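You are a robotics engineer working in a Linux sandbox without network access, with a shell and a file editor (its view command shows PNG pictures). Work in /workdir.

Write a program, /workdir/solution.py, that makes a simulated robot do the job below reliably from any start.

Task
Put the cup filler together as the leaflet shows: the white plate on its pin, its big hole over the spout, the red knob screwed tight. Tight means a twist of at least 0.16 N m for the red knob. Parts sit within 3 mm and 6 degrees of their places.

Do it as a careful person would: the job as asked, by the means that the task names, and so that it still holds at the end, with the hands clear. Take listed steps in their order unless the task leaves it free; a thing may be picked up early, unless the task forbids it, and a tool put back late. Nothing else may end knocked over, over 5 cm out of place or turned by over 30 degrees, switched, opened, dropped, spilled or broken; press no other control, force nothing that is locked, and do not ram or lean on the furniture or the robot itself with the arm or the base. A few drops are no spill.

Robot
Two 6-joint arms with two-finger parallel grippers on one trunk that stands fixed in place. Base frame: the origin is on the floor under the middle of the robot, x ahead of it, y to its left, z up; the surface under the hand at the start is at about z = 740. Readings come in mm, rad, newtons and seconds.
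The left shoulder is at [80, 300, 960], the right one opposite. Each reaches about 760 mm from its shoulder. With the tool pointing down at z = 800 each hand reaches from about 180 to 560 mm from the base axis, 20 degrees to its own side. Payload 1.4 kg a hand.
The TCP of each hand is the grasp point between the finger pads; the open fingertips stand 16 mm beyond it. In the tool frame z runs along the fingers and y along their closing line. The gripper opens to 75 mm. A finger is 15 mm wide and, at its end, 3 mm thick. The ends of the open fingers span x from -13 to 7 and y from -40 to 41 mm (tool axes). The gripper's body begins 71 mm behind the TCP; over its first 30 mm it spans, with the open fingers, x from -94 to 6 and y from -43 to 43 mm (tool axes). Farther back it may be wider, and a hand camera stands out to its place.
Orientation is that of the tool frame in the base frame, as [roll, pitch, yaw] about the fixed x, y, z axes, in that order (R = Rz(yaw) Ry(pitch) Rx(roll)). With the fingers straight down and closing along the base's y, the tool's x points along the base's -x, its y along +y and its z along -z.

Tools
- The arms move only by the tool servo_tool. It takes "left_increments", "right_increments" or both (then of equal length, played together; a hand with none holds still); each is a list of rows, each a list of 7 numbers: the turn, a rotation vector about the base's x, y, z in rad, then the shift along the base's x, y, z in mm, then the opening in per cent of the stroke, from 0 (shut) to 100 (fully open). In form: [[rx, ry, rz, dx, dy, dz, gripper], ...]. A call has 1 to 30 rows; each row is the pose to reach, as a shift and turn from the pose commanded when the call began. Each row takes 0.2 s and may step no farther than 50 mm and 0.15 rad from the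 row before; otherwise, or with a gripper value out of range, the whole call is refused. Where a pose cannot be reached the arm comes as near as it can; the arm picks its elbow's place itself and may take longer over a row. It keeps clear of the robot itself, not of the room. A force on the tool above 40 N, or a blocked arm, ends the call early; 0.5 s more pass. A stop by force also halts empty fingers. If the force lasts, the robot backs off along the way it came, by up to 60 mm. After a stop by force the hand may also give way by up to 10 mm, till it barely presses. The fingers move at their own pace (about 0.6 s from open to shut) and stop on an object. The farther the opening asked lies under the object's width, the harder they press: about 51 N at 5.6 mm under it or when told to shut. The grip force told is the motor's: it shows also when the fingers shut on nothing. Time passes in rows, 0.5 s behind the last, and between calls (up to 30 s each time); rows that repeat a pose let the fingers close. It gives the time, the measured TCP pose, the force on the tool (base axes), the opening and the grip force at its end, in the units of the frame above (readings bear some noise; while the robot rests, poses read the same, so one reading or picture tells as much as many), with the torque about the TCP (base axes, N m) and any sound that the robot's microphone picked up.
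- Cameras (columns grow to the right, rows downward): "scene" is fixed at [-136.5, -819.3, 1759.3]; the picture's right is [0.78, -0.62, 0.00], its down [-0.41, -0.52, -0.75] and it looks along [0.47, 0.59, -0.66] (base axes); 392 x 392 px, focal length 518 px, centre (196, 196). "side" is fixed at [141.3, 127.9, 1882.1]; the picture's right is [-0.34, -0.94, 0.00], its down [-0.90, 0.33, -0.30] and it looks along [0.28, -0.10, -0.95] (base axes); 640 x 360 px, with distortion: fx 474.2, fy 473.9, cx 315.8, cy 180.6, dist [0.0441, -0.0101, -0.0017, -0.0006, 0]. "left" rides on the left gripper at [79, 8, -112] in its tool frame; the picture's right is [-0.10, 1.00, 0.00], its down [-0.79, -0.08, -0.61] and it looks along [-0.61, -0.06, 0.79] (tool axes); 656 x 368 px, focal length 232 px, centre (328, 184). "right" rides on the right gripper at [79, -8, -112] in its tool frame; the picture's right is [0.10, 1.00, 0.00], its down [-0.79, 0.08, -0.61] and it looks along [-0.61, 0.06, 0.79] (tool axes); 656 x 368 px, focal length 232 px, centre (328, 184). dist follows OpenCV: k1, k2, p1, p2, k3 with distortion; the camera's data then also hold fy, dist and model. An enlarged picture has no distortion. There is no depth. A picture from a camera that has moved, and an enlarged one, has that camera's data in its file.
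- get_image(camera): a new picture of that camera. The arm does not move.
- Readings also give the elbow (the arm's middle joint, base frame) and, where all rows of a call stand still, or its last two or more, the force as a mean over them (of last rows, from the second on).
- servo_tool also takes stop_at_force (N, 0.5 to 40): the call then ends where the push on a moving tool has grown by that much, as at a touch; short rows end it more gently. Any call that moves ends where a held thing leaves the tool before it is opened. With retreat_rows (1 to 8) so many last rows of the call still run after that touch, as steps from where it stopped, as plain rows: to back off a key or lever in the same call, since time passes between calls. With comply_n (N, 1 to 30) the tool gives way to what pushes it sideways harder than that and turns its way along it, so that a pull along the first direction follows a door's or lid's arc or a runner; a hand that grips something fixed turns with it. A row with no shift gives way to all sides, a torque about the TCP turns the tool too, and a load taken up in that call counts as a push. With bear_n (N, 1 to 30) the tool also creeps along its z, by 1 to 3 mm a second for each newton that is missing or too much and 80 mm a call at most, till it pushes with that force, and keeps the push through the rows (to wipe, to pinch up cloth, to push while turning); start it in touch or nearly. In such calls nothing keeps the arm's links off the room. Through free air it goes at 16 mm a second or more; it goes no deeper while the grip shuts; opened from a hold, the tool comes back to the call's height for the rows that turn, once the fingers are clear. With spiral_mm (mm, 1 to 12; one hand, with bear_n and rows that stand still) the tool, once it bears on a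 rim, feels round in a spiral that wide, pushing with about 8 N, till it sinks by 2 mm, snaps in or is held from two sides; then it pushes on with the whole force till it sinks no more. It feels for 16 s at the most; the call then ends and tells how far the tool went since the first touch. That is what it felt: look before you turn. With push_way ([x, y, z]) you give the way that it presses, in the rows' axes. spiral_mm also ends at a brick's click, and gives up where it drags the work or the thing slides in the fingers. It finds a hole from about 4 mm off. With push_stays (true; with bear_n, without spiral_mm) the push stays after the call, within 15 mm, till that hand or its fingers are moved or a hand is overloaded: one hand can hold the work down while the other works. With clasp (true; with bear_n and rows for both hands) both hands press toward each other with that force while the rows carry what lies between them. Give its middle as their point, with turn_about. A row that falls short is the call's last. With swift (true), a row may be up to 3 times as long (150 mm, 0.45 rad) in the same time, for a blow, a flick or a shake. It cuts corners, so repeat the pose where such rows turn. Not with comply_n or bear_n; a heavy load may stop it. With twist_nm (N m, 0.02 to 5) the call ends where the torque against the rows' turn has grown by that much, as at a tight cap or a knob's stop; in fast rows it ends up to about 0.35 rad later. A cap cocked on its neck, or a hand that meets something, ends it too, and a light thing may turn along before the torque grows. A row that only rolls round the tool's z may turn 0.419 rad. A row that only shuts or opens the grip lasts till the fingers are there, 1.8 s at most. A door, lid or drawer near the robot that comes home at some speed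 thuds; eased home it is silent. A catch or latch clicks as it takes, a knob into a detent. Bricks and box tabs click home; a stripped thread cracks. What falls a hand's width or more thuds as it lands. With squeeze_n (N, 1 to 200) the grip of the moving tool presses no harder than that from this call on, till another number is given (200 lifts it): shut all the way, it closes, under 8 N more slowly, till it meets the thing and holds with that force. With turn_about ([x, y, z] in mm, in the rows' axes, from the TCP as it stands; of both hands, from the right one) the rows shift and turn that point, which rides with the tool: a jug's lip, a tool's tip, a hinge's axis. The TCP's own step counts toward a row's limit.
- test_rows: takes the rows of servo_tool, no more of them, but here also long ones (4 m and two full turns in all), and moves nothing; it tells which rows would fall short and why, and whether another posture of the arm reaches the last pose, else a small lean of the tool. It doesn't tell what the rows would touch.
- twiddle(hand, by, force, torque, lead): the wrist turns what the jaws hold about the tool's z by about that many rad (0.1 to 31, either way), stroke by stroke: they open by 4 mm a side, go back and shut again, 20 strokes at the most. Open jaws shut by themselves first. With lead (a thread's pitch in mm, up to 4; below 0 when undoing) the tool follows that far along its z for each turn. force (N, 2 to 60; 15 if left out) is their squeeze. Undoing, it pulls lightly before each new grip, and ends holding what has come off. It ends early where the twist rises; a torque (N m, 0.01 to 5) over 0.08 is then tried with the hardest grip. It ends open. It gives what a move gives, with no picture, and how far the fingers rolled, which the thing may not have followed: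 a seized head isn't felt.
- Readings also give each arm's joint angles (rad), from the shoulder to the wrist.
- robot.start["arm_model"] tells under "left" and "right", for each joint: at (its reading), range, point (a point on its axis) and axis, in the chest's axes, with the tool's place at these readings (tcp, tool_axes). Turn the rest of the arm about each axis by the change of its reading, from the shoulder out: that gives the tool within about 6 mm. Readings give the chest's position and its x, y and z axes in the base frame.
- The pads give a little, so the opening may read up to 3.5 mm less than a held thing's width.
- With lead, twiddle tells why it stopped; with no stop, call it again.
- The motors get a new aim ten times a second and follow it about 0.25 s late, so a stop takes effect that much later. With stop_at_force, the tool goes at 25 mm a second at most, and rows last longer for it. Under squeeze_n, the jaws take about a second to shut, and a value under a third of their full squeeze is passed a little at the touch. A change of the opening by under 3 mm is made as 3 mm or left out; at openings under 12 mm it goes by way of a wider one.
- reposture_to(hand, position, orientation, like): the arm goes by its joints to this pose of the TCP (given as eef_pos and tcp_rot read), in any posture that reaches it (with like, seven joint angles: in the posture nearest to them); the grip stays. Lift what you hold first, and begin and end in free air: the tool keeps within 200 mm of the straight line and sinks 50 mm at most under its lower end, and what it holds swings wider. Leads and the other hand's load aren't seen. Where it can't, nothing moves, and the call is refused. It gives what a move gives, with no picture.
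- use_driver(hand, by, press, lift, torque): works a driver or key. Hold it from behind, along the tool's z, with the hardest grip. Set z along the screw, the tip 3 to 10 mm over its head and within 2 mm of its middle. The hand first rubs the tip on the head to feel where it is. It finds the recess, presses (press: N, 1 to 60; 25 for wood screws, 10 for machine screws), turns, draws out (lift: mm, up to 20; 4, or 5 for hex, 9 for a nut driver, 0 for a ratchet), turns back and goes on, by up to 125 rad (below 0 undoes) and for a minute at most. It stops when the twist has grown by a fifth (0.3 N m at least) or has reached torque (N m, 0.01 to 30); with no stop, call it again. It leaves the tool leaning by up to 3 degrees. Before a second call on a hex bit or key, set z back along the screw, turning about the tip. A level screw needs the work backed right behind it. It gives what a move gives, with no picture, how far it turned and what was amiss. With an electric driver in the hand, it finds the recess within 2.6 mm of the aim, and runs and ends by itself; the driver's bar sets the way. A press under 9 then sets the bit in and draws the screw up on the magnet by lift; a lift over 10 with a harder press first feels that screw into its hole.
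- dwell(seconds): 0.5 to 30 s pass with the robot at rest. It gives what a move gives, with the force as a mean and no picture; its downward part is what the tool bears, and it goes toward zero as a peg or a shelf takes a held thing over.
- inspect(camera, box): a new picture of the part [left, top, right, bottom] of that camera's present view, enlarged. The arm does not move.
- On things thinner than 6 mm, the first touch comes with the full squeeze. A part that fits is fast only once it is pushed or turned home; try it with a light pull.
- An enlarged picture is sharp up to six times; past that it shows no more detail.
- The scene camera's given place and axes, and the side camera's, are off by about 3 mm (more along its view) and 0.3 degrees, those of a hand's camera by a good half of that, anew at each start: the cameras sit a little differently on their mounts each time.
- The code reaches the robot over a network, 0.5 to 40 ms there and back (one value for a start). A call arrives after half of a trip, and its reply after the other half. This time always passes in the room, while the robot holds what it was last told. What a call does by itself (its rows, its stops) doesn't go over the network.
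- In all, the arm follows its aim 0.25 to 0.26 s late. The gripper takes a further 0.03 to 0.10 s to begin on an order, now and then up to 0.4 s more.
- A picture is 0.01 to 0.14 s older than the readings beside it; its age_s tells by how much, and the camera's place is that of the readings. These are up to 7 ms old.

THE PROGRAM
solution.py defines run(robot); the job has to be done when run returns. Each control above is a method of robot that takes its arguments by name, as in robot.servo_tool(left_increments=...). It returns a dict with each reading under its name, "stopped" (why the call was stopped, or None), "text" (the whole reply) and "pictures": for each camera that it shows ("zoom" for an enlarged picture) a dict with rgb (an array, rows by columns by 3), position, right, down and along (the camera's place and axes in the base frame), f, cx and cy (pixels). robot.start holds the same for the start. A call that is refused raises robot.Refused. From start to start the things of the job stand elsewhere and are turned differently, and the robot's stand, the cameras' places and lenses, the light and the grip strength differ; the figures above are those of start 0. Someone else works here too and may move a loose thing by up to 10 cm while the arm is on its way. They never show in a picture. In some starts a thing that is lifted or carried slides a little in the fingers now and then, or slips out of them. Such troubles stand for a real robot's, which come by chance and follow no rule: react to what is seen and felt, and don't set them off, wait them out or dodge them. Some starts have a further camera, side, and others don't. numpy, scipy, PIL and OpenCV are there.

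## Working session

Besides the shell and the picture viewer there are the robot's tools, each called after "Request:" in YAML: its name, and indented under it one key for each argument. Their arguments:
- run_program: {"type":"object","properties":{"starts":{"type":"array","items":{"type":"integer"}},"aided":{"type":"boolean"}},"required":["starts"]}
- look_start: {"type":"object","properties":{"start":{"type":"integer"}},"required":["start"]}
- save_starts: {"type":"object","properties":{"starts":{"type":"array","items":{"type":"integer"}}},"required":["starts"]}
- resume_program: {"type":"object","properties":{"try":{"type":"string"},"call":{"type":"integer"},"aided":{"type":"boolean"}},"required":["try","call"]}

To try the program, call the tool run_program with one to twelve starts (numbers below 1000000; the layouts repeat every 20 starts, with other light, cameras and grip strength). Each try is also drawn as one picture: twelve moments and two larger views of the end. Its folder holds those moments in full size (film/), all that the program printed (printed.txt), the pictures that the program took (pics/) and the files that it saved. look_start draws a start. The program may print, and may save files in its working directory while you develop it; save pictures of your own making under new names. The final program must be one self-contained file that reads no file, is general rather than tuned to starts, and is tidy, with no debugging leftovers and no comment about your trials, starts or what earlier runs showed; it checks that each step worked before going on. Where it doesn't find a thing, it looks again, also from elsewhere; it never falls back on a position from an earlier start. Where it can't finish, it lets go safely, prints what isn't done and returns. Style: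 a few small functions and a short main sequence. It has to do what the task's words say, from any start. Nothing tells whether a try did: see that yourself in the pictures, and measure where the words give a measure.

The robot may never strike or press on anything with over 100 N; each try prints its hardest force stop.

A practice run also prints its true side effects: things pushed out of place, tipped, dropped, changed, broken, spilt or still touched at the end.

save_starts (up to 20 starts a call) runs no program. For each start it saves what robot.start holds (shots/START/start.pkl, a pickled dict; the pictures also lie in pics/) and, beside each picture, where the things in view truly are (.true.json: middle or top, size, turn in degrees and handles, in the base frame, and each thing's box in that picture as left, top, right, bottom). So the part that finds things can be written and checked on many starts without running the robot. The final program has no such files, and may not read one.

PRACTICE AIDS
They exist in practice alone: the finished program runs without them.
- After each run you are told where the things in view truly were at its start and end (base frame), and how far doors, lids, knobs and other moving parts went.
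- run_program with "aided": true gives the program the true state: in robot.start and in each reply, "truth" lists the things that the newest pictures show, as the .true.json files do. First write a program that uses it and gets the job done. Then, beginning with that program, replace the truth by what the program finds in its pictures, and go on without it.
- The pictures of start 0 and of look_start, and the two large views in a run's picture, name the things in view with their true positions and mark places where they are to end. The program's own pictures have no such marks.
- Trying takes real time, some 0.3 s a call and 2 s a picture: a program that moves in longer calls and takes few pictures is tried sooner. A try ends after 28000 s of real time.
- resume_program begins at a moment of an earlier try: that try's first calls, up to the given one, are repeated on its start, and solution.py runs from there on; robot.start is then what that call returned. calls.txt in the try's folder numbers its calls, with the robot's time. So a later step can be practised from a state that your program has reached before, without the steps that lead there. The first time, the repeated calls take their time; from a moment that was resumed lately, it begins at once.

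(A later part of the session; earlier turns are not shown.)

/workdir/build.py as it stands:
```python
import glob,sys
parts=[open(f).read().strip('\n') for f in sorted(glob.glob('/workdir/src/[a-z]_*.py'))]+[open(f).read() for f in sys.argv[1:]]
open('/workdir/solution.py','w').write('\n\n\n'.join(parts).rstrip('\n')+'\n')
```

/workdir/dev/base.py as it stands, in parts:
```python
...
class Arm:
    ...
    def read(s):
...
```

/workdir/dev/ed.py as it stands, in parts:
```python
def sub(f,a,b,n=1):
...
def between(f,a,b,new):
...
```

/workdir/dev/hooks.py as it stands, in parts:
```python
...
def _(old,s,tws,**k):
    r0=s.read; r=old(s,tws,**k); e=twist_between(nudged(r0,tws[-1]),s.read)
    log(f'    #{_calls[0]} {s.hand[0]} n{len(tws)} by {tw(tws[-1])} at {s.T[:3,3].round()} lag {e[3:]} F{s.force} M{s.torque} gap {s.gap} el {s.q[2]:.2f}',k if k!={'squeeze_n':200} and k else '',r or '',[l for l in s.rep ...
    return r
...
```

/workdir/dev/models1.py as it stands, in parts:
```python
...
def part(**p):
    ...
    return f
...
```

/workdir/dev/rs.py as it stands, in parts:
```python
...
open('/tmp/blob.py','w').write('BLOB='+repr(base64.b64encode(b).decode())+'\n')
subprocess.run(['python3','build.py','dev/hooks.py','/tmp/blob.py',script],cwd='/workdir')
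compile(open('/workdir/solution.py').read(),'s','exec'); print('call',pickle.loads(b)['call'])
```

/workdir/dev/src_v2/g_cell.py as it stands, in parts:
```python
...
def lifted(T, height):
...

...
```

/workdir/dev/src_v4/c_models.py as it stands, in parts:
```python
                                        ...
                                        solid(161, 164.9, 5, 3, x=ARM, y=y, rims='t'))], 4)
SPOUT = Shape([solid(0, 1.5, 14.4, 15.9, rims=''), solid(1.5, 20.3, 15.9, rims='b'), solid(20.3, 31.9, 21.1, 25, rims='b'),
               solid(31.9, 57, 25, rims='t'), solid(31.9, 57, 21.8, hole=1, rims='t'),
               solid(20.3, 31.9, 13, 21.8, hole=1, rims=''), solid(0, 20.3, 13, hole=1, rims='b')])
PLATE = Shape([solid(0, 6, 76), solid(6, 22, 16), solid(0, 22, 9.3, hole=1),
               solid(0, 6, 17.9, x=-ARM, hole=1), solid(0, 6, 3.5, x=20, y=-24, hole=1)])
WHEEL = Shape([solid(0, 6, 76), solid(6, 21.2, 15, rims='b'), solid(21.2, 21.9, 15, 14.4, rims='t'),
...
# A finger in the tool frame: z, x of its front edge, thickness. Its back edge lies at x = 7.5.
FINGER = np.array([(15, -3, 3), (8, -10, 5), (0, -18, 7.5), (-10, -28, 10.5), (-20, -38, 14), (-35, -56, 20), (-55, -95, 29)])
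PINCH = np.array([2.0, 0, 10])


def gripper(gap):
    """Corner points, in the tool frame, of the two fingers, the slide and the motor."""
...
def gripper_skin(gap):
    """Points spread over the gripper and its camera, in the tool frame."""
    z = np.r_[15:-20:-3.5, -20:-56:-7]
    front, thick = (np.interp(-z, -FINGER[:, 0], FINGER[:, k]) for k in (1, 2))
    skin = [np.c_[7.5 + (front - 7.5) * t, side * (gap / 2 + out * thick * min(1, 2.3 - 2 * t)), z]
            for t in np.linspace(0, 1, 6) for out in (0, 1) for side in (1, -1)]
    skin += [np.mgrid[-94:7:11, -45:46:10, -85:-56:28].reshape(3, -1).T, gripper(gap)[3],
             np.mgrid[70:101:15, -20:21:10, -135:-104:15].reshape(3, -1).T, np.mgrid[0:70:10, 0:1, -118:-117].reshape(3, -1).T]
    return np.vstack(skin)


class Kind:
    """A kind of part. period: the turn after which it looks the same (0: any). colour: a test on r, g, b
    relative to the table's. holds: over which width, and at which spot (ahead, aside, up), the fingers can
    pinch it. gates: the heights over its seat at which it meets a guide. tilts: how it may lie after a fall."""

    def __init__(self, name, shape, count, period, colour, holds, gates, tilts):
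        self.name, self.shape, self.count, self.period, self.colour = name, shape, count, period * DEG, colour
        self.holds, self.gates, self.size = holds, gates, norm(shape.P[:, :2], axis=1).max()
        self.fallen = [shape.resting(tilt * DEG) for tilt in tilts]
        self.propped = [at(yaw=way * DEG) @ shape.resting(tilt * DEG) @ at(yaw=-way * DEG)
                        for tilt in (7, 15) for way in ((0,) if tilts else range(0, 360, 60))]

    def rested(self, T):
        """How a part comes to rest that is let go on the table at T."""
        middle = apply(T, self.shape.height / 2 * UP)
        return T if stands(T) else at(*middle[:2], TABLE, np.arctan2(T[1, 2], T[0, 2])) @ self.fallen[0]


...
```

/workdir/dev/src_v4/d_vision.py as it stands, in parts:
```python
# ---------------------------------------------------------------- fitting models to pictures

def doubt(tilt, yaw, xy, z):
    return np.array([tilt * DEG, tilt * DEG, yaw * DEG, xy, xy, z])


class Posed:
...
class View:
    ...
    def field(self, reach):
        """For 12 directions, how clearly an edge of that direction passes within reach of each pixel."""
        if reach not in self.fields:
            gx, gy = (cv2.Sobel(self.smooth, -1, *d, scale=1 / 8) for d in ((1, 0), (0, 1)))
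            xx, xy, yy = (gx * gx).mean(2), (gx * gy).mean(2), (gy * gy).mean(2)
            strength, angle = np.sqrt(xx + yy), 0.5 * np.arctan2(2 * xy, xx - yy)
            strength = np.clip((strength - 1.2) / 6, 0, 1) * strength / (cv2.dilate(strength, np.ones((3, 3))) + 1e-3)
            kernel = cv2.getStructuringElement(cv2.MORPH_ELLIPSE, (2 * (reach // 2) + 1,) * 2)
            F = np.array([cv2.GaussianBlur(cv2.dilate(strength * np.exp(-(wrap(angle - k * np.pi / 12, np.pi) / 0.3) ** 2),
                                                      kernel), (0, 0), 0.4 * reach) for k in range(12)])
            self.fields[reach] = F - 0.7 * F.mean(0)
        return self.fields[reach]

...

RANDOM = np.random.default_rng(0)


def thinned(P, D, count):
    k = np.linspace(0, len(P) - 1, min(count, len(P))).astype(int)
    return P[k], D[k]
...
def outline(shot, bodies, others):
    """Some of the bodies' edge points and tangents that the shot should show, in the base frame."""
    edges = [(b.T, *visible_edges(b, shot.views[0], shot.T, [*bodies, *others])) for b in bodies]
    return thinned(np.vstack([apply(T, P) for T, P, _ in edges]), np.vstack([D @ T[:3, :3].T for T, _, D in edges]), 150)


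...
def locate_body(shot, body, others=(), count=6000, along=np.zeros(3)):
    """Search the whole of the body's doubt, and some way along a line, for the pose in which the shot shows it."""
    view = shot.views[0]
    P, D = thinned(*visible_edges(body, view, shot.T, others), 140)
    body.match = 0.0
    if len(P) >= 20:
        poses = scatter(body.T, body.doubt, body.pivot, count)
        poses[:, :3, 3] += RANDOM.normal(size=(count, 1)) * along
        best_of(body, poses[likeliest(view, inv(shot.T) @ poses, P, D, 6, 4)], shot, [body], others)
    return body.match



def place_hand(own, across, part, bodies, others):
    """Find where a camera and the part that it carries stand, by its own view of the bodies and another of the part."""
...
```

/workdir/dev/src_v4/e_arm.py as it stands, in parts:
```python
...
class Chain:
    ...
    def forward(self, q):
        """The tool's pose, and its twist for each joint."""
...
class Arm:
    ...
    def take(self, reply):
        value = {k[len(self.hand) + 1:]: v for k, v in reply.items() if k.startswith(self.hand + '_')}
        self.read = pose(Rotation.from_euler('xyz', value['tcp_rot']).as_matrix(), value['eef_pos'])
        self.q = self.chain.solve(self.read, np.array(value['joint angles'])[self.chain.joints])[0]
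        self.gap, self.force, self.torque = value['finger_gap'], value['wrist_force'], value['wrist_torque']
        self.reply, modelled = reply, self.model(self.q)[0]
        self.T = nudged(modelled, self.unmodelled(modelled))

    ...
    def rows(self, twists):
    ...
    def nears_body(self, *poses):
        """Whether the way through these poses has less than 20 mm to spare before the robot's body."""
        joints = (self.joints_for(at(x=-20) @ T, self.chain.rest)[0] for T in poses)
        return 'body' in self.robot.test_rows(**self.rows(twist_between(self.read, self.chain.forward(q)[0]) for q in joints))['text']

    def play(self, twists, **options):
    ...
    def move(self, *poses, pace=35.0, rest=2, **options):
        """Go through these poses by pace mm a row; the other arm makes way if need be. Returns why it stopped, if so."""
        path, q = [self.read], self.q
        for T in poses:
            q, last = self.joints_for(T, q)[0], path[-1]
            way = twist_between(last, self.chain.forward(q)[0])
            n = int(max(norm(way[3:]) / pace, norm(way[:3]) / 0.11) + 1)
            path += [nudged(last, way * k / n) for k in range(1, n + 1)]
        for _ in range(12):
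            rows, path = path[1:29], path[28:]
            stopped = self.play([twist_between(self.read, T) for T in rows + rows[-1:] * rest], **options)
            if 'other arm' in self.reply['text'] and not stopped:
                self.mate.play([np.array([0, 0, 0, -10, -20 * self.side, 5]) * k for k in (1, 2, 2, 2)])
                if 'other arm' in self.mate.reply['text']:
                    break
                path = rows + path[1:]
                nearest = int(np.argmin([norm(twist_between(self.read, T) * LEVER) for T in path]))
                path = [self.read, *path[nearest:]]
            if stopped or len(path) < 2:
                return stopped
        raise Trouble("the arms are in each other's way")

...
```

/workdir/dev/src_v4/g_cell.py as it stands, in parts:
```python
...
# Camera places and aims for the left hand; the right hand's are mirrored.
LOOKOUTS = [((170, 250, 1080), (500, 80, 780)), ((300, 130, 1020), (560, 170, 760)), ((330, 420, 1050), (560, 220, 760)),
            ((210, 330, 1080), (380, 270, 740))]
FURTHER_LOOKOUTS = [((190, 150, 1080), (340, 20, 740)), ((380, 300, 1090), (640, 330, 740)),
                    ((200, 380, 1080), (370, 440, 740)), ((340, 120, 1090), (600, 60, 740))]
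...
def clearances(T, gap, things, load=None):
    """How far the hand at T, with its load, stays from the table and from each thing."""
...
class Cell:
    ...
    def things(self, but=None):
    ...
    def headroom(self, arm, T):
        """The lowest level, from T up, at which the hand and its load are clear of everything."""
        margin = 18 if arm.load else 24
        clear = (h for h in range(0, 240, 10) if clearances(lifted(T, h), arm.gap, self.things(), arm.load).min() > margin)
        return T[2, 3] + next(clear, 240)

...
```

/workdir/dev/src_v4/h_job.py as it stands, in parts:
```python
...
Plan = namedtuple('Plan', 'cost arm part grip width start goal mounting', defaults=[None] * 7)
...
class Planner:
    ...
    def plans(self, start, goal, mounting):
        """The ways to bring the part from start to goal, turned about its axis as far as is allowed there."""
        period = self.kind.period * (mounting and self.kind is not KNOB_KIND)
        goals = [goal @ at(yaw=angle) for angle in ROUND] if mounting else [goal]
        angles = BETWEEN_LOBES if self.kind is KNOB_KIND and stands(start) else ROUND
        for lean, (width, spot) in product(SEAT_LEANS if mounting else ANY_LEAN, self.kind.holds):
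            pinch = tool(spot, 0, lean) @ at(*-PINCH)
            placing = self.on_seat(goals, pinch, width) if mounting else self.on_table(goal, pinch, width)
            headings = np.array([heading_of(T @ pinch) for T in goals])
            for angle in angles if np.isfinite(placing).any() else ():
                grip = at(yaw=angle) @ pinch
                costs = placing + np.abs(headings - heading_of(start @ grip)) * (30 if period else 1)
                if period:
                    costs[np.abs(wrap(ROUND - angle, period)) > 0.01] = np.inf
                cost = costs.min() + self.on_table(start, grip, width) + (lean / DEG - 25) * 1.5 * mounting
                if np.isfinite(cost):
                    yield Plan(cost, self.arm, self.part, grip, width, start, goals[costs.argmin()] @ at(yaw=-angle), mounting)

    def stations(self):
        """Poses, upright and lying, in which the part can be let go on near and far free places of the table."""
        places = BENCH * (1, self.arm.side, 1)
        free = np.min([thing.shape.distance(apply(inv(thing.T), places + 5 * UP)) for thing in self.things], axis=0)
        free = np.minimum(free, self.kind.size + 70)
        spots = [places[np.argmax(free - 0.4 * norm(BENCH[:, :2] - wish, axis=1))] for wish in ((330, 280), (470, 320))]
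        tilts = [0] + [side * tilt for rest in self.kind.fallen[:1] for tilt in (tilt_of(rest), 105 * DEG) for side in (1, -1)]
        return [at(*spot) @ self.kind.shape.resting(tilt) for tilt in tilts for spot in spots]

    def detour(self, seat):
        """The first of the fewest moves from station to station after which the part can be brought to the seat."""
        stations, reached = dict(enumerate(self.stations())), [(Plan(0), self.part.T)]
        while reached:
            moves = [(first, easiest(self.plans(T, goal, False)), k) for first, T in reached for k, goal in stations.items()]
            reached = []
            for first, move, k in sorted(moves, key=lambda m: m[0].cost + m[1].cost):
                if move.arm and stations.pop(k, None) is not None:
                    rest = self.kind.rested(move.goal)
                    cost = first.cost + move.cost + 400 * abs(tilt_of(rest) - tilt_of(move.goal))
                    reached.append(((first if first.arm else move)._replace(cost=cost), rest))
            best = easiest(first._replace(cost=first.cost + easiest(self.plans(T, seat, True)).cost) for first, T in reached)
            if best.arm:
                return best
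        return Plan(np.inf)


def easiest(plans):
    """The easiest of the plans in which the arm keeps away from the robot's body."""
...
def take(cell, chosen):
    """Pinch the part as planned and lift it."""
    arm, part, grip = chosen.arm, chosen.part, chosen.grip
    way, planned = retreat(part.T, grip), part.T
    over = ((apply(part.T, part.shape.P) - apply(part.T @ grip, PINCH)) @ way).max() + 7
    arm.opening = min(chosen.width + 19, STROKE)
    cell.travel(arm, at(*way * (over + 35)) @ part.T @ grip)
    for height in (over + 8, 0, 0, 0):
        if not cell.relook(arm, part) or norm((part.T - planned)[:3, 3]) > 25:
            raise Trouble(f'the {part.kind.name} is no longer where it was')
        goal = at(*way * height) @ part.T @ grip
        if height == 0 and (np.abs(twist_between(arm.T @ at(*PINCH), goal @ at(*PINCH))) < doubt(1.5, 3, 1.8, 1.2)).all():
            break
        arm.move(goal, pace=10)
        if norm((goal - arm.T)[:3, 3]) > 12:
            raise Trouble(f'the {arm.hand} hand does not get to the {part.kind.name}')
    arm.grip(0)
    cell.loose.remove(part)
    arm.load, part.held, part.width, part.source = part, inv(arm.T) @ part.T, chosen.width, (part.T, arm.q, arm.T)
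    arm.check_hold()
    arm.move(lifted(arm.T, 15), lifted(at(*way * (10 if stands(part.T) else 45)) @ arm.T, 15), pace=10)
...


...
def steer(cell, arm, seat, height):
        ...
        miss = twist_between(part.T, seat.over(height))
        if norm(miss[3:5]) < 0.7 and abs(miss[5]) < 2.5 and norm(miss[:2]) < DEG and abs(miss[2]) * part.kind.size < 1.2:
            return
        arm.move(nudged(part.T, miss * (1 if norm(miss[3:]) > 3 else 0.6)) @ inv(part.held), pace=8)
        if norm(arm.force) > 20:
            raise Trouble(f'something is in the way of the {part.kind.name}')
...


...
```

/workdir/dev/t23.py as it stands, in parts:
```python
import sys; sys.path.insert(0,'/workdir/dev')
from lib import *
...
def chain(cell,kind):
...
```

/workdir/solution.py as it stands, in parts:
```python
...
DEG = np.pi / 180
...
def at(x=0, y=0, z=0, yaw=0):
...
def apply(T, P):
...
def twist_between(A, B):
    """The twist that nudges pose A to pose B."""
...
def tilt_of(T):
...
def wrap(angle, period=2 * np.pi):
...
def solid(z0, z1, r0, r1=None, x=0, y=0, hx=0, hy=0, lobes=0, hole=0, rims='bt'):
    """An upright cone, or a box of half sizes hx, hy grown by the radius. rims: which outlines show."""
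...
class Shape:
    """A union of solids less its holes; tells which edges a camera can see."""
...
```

```bash
cd /workdir && cat > /tmp/e.py <<'E'
import sys; sys.path.insert(0,'/workdir/dev')
from ed import *
f='src/c_models.py'
between(f,'SPOUT = Shape','PLATE = Shape','''SPOUT = Shape([solid(0, 1.5, 14.4, 15.9, rims=''), solid(1.5, 20.3, 15.9, rims='b'),
               solid(20.3, 31.9, 21.1, 25, rims='b'), solid(31.9, 57, 25, rims='t'),
               solid(31.9, 57, 21.8, hole=1, rims='t'), solid(20.3, 31.9, 13, 21.8, hole=1, rims=''),
               solid(0, 20.3, 13, hole=1, rims='b')])
''')
sub(f,'''FINGER = np.array([(15, -3, 3), (8, -10, 5), (0, -18, 7.5), (-10, -28, 10.5), (-20, -38, 14), (-35, -56, 20), (-55, -95, 29)])
PINCH''','''FINGER = np.array([(15, -3, 3), (8, -10, 5), (0, -18, 7.5), (-10, -28, 10.5), (-20, -38, 14), (-35, -56, 20),
                   (-55, -95, 29)])
PINCH''')
between(f,'    skin = [np.c_[7.5','class Kind','''    fingers = [np.c_[7.5 + (front - 7.5) * t, side * (gap / 2 + out * thick * min(1, 2.3 - 2 * t)), z]
               for t in np.linspace(0, 1, 6) for out in (0, 1) for side in (1, -1)]
    slide, camera = np.mgrid[-94:7:11, -45:46:10, -85:-56:28], np.mgrid[70:101:15, -20:21:10, -135:-104:15]
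    bracket = np.mgrid[0:70:10, 0:1, -118:-117]
    return np.vstack(fingers + [block.reshape(3, -1).T for block in (slide, camera, bracket)] + gripper(gap)[3:])


''')
f='src/d_vision.py'
between(f,'            F = np.array([cv2.Gauss','            self.fields[reach] = F','''            layers = (strength * np.exp(-(wrap(angle - k * np.pi / 12, np.pi) / 0.3) ** 2) for k in range(12))
            F = np.array([cv2.GaussianBlur(cv2.dilate(layer, kernel), (0, 0), 0.4 * reach) for layer in layers])
''')
sub(f,'''    return thinned(np.vstack([apply(T, P) for T, P, _ in edges]), np.vstack([D @ T[:3, :3].T for T, _, D in edges]), 150)
''','''    points, tangents = zip(*((apply(T, P), D @ T[:3, :3].T) for T, P, D in edges))
    return thinned(np.vstack(points), np.vstack(tangents), 150)
''')
sub(f,'''    return body.match



def place_hand''','''    return body.match


def place_hand''')
sub(f,'''

RANDOM = np.random.default_rng(0)

''','''
''')
sub(f,'''# ---------------------------------------------------------------- fitting models to pictures

''','''# ---------------------------------------------------------------- fitting models to pictures

RANDOM = np.random.default_rng(0)


''')
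f='src/e_arm.py'
sub(f,'''        return 'body' in self.robot.test_rows(**self.rows(twist_between(self.read, self.chain.forward(q)[0]) for q in joints))['text']
''','''        twists = [twist_between(self.read, self.chain.forward(q)[0]) for q in joints]
        return 'body' in self.robot.test_rows(**self.rows(twists))['text']
''')
sub(f,'''"""Go through these poses by pace mm a row; the other arm makes way if need be. Returns why it stopped, if so."""''','''"""Go through these poses by pace mm a row, the other arm making way. Returns why it stopped, if so."""''')
sub(f,"self.gap, self.force, self.torque = value['finger_gap'], value['wrist_force'], value['wrist_torque']","self.gap, self.force = value['finger_gap'], value['wrist_force']")
f='src/g_cell.py'
between(f,'LOOKOUTS = [','FURTHER','''LOOKOUTS = [((170, 250, 1080), (500, 80, 780)), ((300, 130, 1020), (560, 170, 760)),
            ((330, 420, 1050), (560, 220, 760)), ((210, 330, 1080), (380, 270, 740))]
''')
sub(f,'''        margin = 18 if arm.load else 24
        clear = (h for h in range(0, 240, 10) if clearances(lifted(T, h), arm.gap, self.things(), arm.load).min() > margin)
''','''        margin, things = 18 if arm.load else 24, self.things()
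        clear = (h for h in range(0, 240, 10) if clearances(lifted(T, h), arm.gap, things, arm.load).min() > margin)
''')
f='src/h_job.py'
sub(f,'''                    yield Plan(cost, self.arm, self.part, grip, width, start, goals[costs.argmin()] @ at(yaw=-angle), mounting)
''','''                    end = goals[costs.argmin()] @ at(yaw=-angle)
                    yield Plan(cost, self.arm, self.part, grip, width, start, end, mounting)
''')
sub(f,'''        tilts = [0] + [side * tilt for rest in self.kind.fallen[:1] for tilt in (tilt_of(rest), 105 * DEG) for side in (1, -1)]
''','''        lying = (tilt_of(self.kind.fallen[0]), 105 * DEG) if self.kind.fallen else ()
        tilts = [0] + [side * tilt for tilt in lying for side in (1, -1)]
''')
sub(f,'''            moves = [(first, easiest(self.plans(T, goal, False)), k) for first, T in reached for k, goal in stations.items()]
''','''            moves = [(first, easiest(self.plans(T, goal, False)), k)
                     for first, T in reached for k, goal in stations.items()]
''')
sub(f,'''            best = easiest(first._replace(cost=first.cost + easiest(self.plans(T, seat, True)).cost) for first, T in reached)
''','''            best = easiest(first._replace(cost=first.cost + easiest(self.plans(T, seat, True)).cost)
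                           for first, T in reached)
''')
sub(f,'''        if height == 0 and (np.abs(twist_between(arm.T @ at(*PINCH), goal @ at(*PINCH))) < doubt(1.5, 3, 1.8, 1.2)).all():
''','''        miss = twist_between(arm.T @ at(*PINCH), goal @ at(*PINCH))
        if height == 0 and (np.abs(miss) < doubt(1.5, 3, 1.8, 1.2)).all():
''')
sub(f,'''        if norm(miss[3:5]) < 0.7 and abs(miss[5]) < 2.5 and norm(miss[:2]) < DEG and abs(miss[2]) * part.kind.size < 1.2:
''','''        square = norm(miss[:2]) < DEG and abs(miss[2]) * part.kind.size < 1.2
        if square and norm(miss[3:5]) < 0.7 and abs(miss[5]) < 2.5:
''')
sub(f,"norm(arm.force) > 20","norm(arm.force) > 25")
sub('dev/hooks.py',"M{s.torque}","M{s.reply[s.hand+\"_wrist_torque\"]}")
E
python3 /tmp/e.py; awk 'length>120{print FILENAME":"FNR": "length" "$0}' src/*.py; python3 build.py; export OMP_NUM_THREADS=1 OPENBLAS_NUM_THREADS=1; python3 - <<'E'
import glob,numpy as np
new={};old={}
exec(open('/workdir/solution.py').read(),new)
for f in sorted(glob.glob('/workdir/dev/src_v4/[a-z]_*.py')): exec(open(f).read(),old)
s=lambda A:A[np.lexsort(A.T)]
print(np.allclose(s(new['gripper_skin'](40.)),s(old['gripper_skin'](40.))), np.allclose(s(new['SPOUT'].P),s(old['SPOUT'].P)))
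E
sed -n '/^# ---.* taking and placing/,$p' solution.py | sed -n '95,270p'
```

```text
True True
                break
        else:
            raise Trouble(f'the {kind.name} does not go into its guide')


def settle(cell, arm, seat):
    """Lower the held part the rest of the way, into the middle of its play."""
    part, parent = arm.load, seat.parent
    seat = Seat(Posed(parent.T if parent.anchor is None else parent.anchor), seat.place)
    for _ in range(5):
        miss = twist_between(part.T, seat.over())
        if miss[5] > -1.5 and norm(miss[3:5]) < 1.2 and abs(miss[2]) < DEG:
            break
        lower(cell, arm, seat, 0)
    if seat.height_of(part) > 4:
        raise Trouble(f'the {part.kind.name} sticks above its seat')


def wring(arm, seat, angle, **options):
    """One clockwise stroke round the stud. Returns why it stopped, if so."""
    stud = seat.over()[:3, 3]
    return arm.move(*(nudged(arm.T, np.r_[-a * UP, 0, 0, 0], stud) for a in np.linspace(0, angle, 17)[1:]), **options)


def screw(cell, arm, seat, grip):
    """Turn the knob down its stud until it is down and two strokes in a row meet the full twist; returns whether
    they do. A short last stroke, in which a light grip slides round, takes up the recoil of those stops."""
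    knob, height, stops = arm.load, seat.height_of(arm.load), 0
    knob.source = None
    for stroke in range(45):
        stopped = wring(arm, seat, SWEEP, twist_nm=TWIST)
        height = max(height - PITCH * SWEEP / (2 * np.pi), 0)
        if stopped or stroke % 6 == 0:
            knob.held = inv(arm.T) @ at(*seat.over(height)[:3, 3], yaw_of(arm.T @ knob.held))
            with suppress(Trouble):
                cell.watch(arm)
                height = seat.height_of(knob)
        stops = stops + 1 if stopped and arm.holds() and height < 1.5 else 0
        if stops == 2:
            arm.grip(0, squeeze=14)
            wring(arm, seat, 28 * DEG)
            seat.turn_to(yaw_of(knob.T))
            return True
        arm.grip(knob.width + 12)
        arm.move(seat.over(height) @ grip)
        arm.grip(0, squeeze=25)
    return False


def let_go(arm):
    way = retreat(arm.T @ arm.load.held, inv(arm.load.held))
    arm.grip(max(arm.gap, arm.load.width) + 10)
    arm.load = None
    arm.move(at(*45 * way) @ arm.T, pace=12)


def set_down(cell, arm, place):
    cell.travel(arm, lifted(place, 20) @ inv(arm.load.held))
    arm.move(lifted(place, -2) @ inv(arm.load.held), pace=4)
    arm.check_hold()


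def put_back(cell, arm):
    """Empty the hand; what it still holds goes back to where it was taken from."""
    if arm.holds() and arm.load.source:
        place, *sighting = arm.load.source
        arm.rely_on(*sighting)
        with suppress(Trouble):
            set_down(cell, arm, place)
    let_go(arm)


def leave(cell, arm, place):
    """Put the held part down on the table, to be taken again."""
    part = arm.load
    set_down(cell, arm, place)
    let_go(arm)
    part.T = part.kind.rested(place)
    cell.loose.append(part)


def fetch(cell, kind, seat):
    """Take a part of this kind in a grip that suits its seat; one that lies awkwardly is first put down elsewhere."""
    for _ in range(5):
        cell.park(*cell.arms)
        move = next_move(cell, kind, seat.over())
        take(cell, move)
        if move.mounting:
            return move
        leave(cell, move.arm, move.goal)
    raise Trouble(f'the {kind.name} cannot be turned upright')


def take_off(cell, move):
    """A knob that spins freely is upside down, which does not show. Put it back on the table, known as such."""
    arm, knob = move.arm, move.part
    knob.held = inv(move.grip)
    if arm.move(lifted(arm.T, 20), stop_at_force=8):
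        raise Trouble('the knob is stuck on its stud')
    arm.grip(0)
    leave(cell, arm, move.start)
    knob.T = knob.T @ KNOB.resting(np.pi)


def mount(cell, kind, turned_over=False):
    """Take one part of this kind to its seat and see that it is there."""
    seat = next_seat(cell, kind)
    move = fetch(cell, kind, seat)
    arm = move.arm
    seat.turn_to(yaw_of(move.goal))
    carry(cell, arm, seat)
    thread(cell, arm, seat)
    if kind is not KNOB_KIND:
        settle(cell, arm, seat)
    elif not screw(cell, arm, seat, move.grip):
        if turned_over:
            raise Trouble('the knob does not get tight')
        take_off(cell, move)
        return mount(cell, kind, turned_over=True)
    let_go(arm)
    if not (cell.confirm(kind, seat.over()) or cell.finds_seated(kind, seat.over())):
        raise Trouble(f'the {kind.name} has not stayed on its seat')


def empty_hands(cell):
    for arm in cell.arms:
        if arm.load:
            put_back(cell, arm)


def persist(cell, kind, attempts=8):
    """Mount a part; after a mishap, empty the hands, look over the table again and start afresh."""
    for attempt in range(attempts):
        try:
            if attempt or not cell.machine:
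                cell.survey([(kind, rest) for rest in kind.fallen * (attempt > 0) + kind.propped * (attempt > 1)])
            if attempt and kind is not KNOB_KIND and cell.finds_seated(kind, next_seat(cell, kind).over()):
                return
            return mount(cell, kind)
        except Trouble as trouble:
            reason = trouble
        for arm in cell.arms:
            arm.mishaps.append(arm.T)
        empty_hands(cell)
    raise reason


def run(robot):
    cell = Cell(robot)
    todo = [kind for kind in KINDS for _ in range(kind.count)]
    try:
        while todo:
            persist(cell, todo[0])
            del todo[0]
    except (Trouble, robot.Refused) as trouble:
        print(f'Stopped: {trouble}. Not mounted: {", ".join(kind.name for kind in todo)}.')
    with suppress(Trouble, robot.Refused):
        empty_hands(cell)
        cell.park(*cell.arms)
```

```bash
cd /workdir && for f in runs/0{18,20,21,23,28,29}_*/log.txt runs/02[257]_*/log.txt; do grep -H -A1 "held thing left" $f | sed -E 's/ +/ /g; s/runs.//; s/.log.txt.//; s/ by w\[[^]]*\]//; s/ lag.* gap/ gap/; s/\(.*hand\).*//' | paste - - | cut -c1-170; done; grep -B3 "^TROUBLE cup 216" runs/023_start112/log.txt | sed -E 's/ +/ /g' | cut -c1-200
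```

```text
018_start11 #82 l n21 d[ -60.5 -220.5 157.8] at [597. 257. 877.] gap 0.0 el 1.32 stopped in row 4 	018_start11TROUBLE plate 82 the plate is not in the fingers
018_start8 #160 r n5 d[ 0. -0. 24.9] at [ 560. -204. 789.] gap 0.0 el 1.76 stopped in row 5 	018_start8TROUBLE wheel 160 the wheel is not in the fingers
020_start30 #646 l n18 d[-1.4 3. -4.3] at [558. 42. 920.] gap 11.7 el 1.20 stopped in row 14 	020_start30 #647 l n3 d[0. 0. 0.] at [557. 44. 918.] gap 39.6 el 1.21 
020_start44 #603 l n30 d[ 60.9 -365. 161.6] at [537. 315. 793.] gap 0.0 el 1.94 stopped in row 10 	020_start44TROUBLE bridge 603 the bridge is not in the fingers
021_start110 #446 r n22 d[143.8 249.4 125.6] at [428. -63. 841.] gap 0.0 el 2.01 stopped in row 10 	021_start110TROUBLE cup 446 the cup is not in the fingers
021_start111 #91 l n21 d[ -58. -219. 153.9] at [602. 252. 892.] gap 0.0 el 1.24 stopped in row 5 	021_start111TROUBLE plate 91 the plate is not in the fingers
023_start110 #687 l n30 d[ 89.1 -310.3 166.8] at [495. 339. 797.] gap 0.0 el 1.95 stopped in row 10 	023_start110TROUBLE bridge 687 the bridge is not in the fingers
023_start114 #80 l n5 d[-0.1 0.1 24.9] at [586. 282. 788.] gap 0.0 el 1.40 stopped in row 5 	023_start114TROUBLE plate 80 the plate is not in the fingers
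028_start121 #256 l n19 d[-176.5 85. -145.7] at [340. 146. 783.] gap 9.7 el 2.31 stopped in row 19 	028_start121TROUBLE knob 256 the left arm was stopped on its way
029_start145 #98 l n21 d[ -54.7 -224.5 157.2] at [589. 232. 890.] gap 0.0 el 1.24 stopped in row 6 	029_start145TROUBLE plate 98 the plate is not in the fingers
 relook v040 True 0.83/274 part w[-0. 0. 0.] d[ 0. -0. -0.] arm w[ 0. -0. 0.] d[ 0. -0. -0.1]
 #215 l n8 by w[-0.3 0.3 0.6] d[ -0.2 1. -51.3] at [296. -56. 831.] lag [ 0.2 -1. 51.3] F[-0.1, -0.2, 0.5] M[0.01, 0.06, -0.02] gap 64.2 el 1.97 ["left hand out of reach, approached as far as the arm 
 #216 l n3 by w[0. 0. 0.] d[0. 0. 0.] at [296. -57. 830.] lag [-0.2 -0.2 -0.3] F[-0.7, 0.4, 0.3] M[-0.03, 0.02, -0.01] gap 0.0 el 1.97 
TROUBLE cup 216 the cup is not in the fingers
```

```bash
cd /workdir && python3 build.py dev/hooks.py && python3 -c "compile(open('/workdir/solution.py').read(),'s','exec')"
```

```text
(no output)
```

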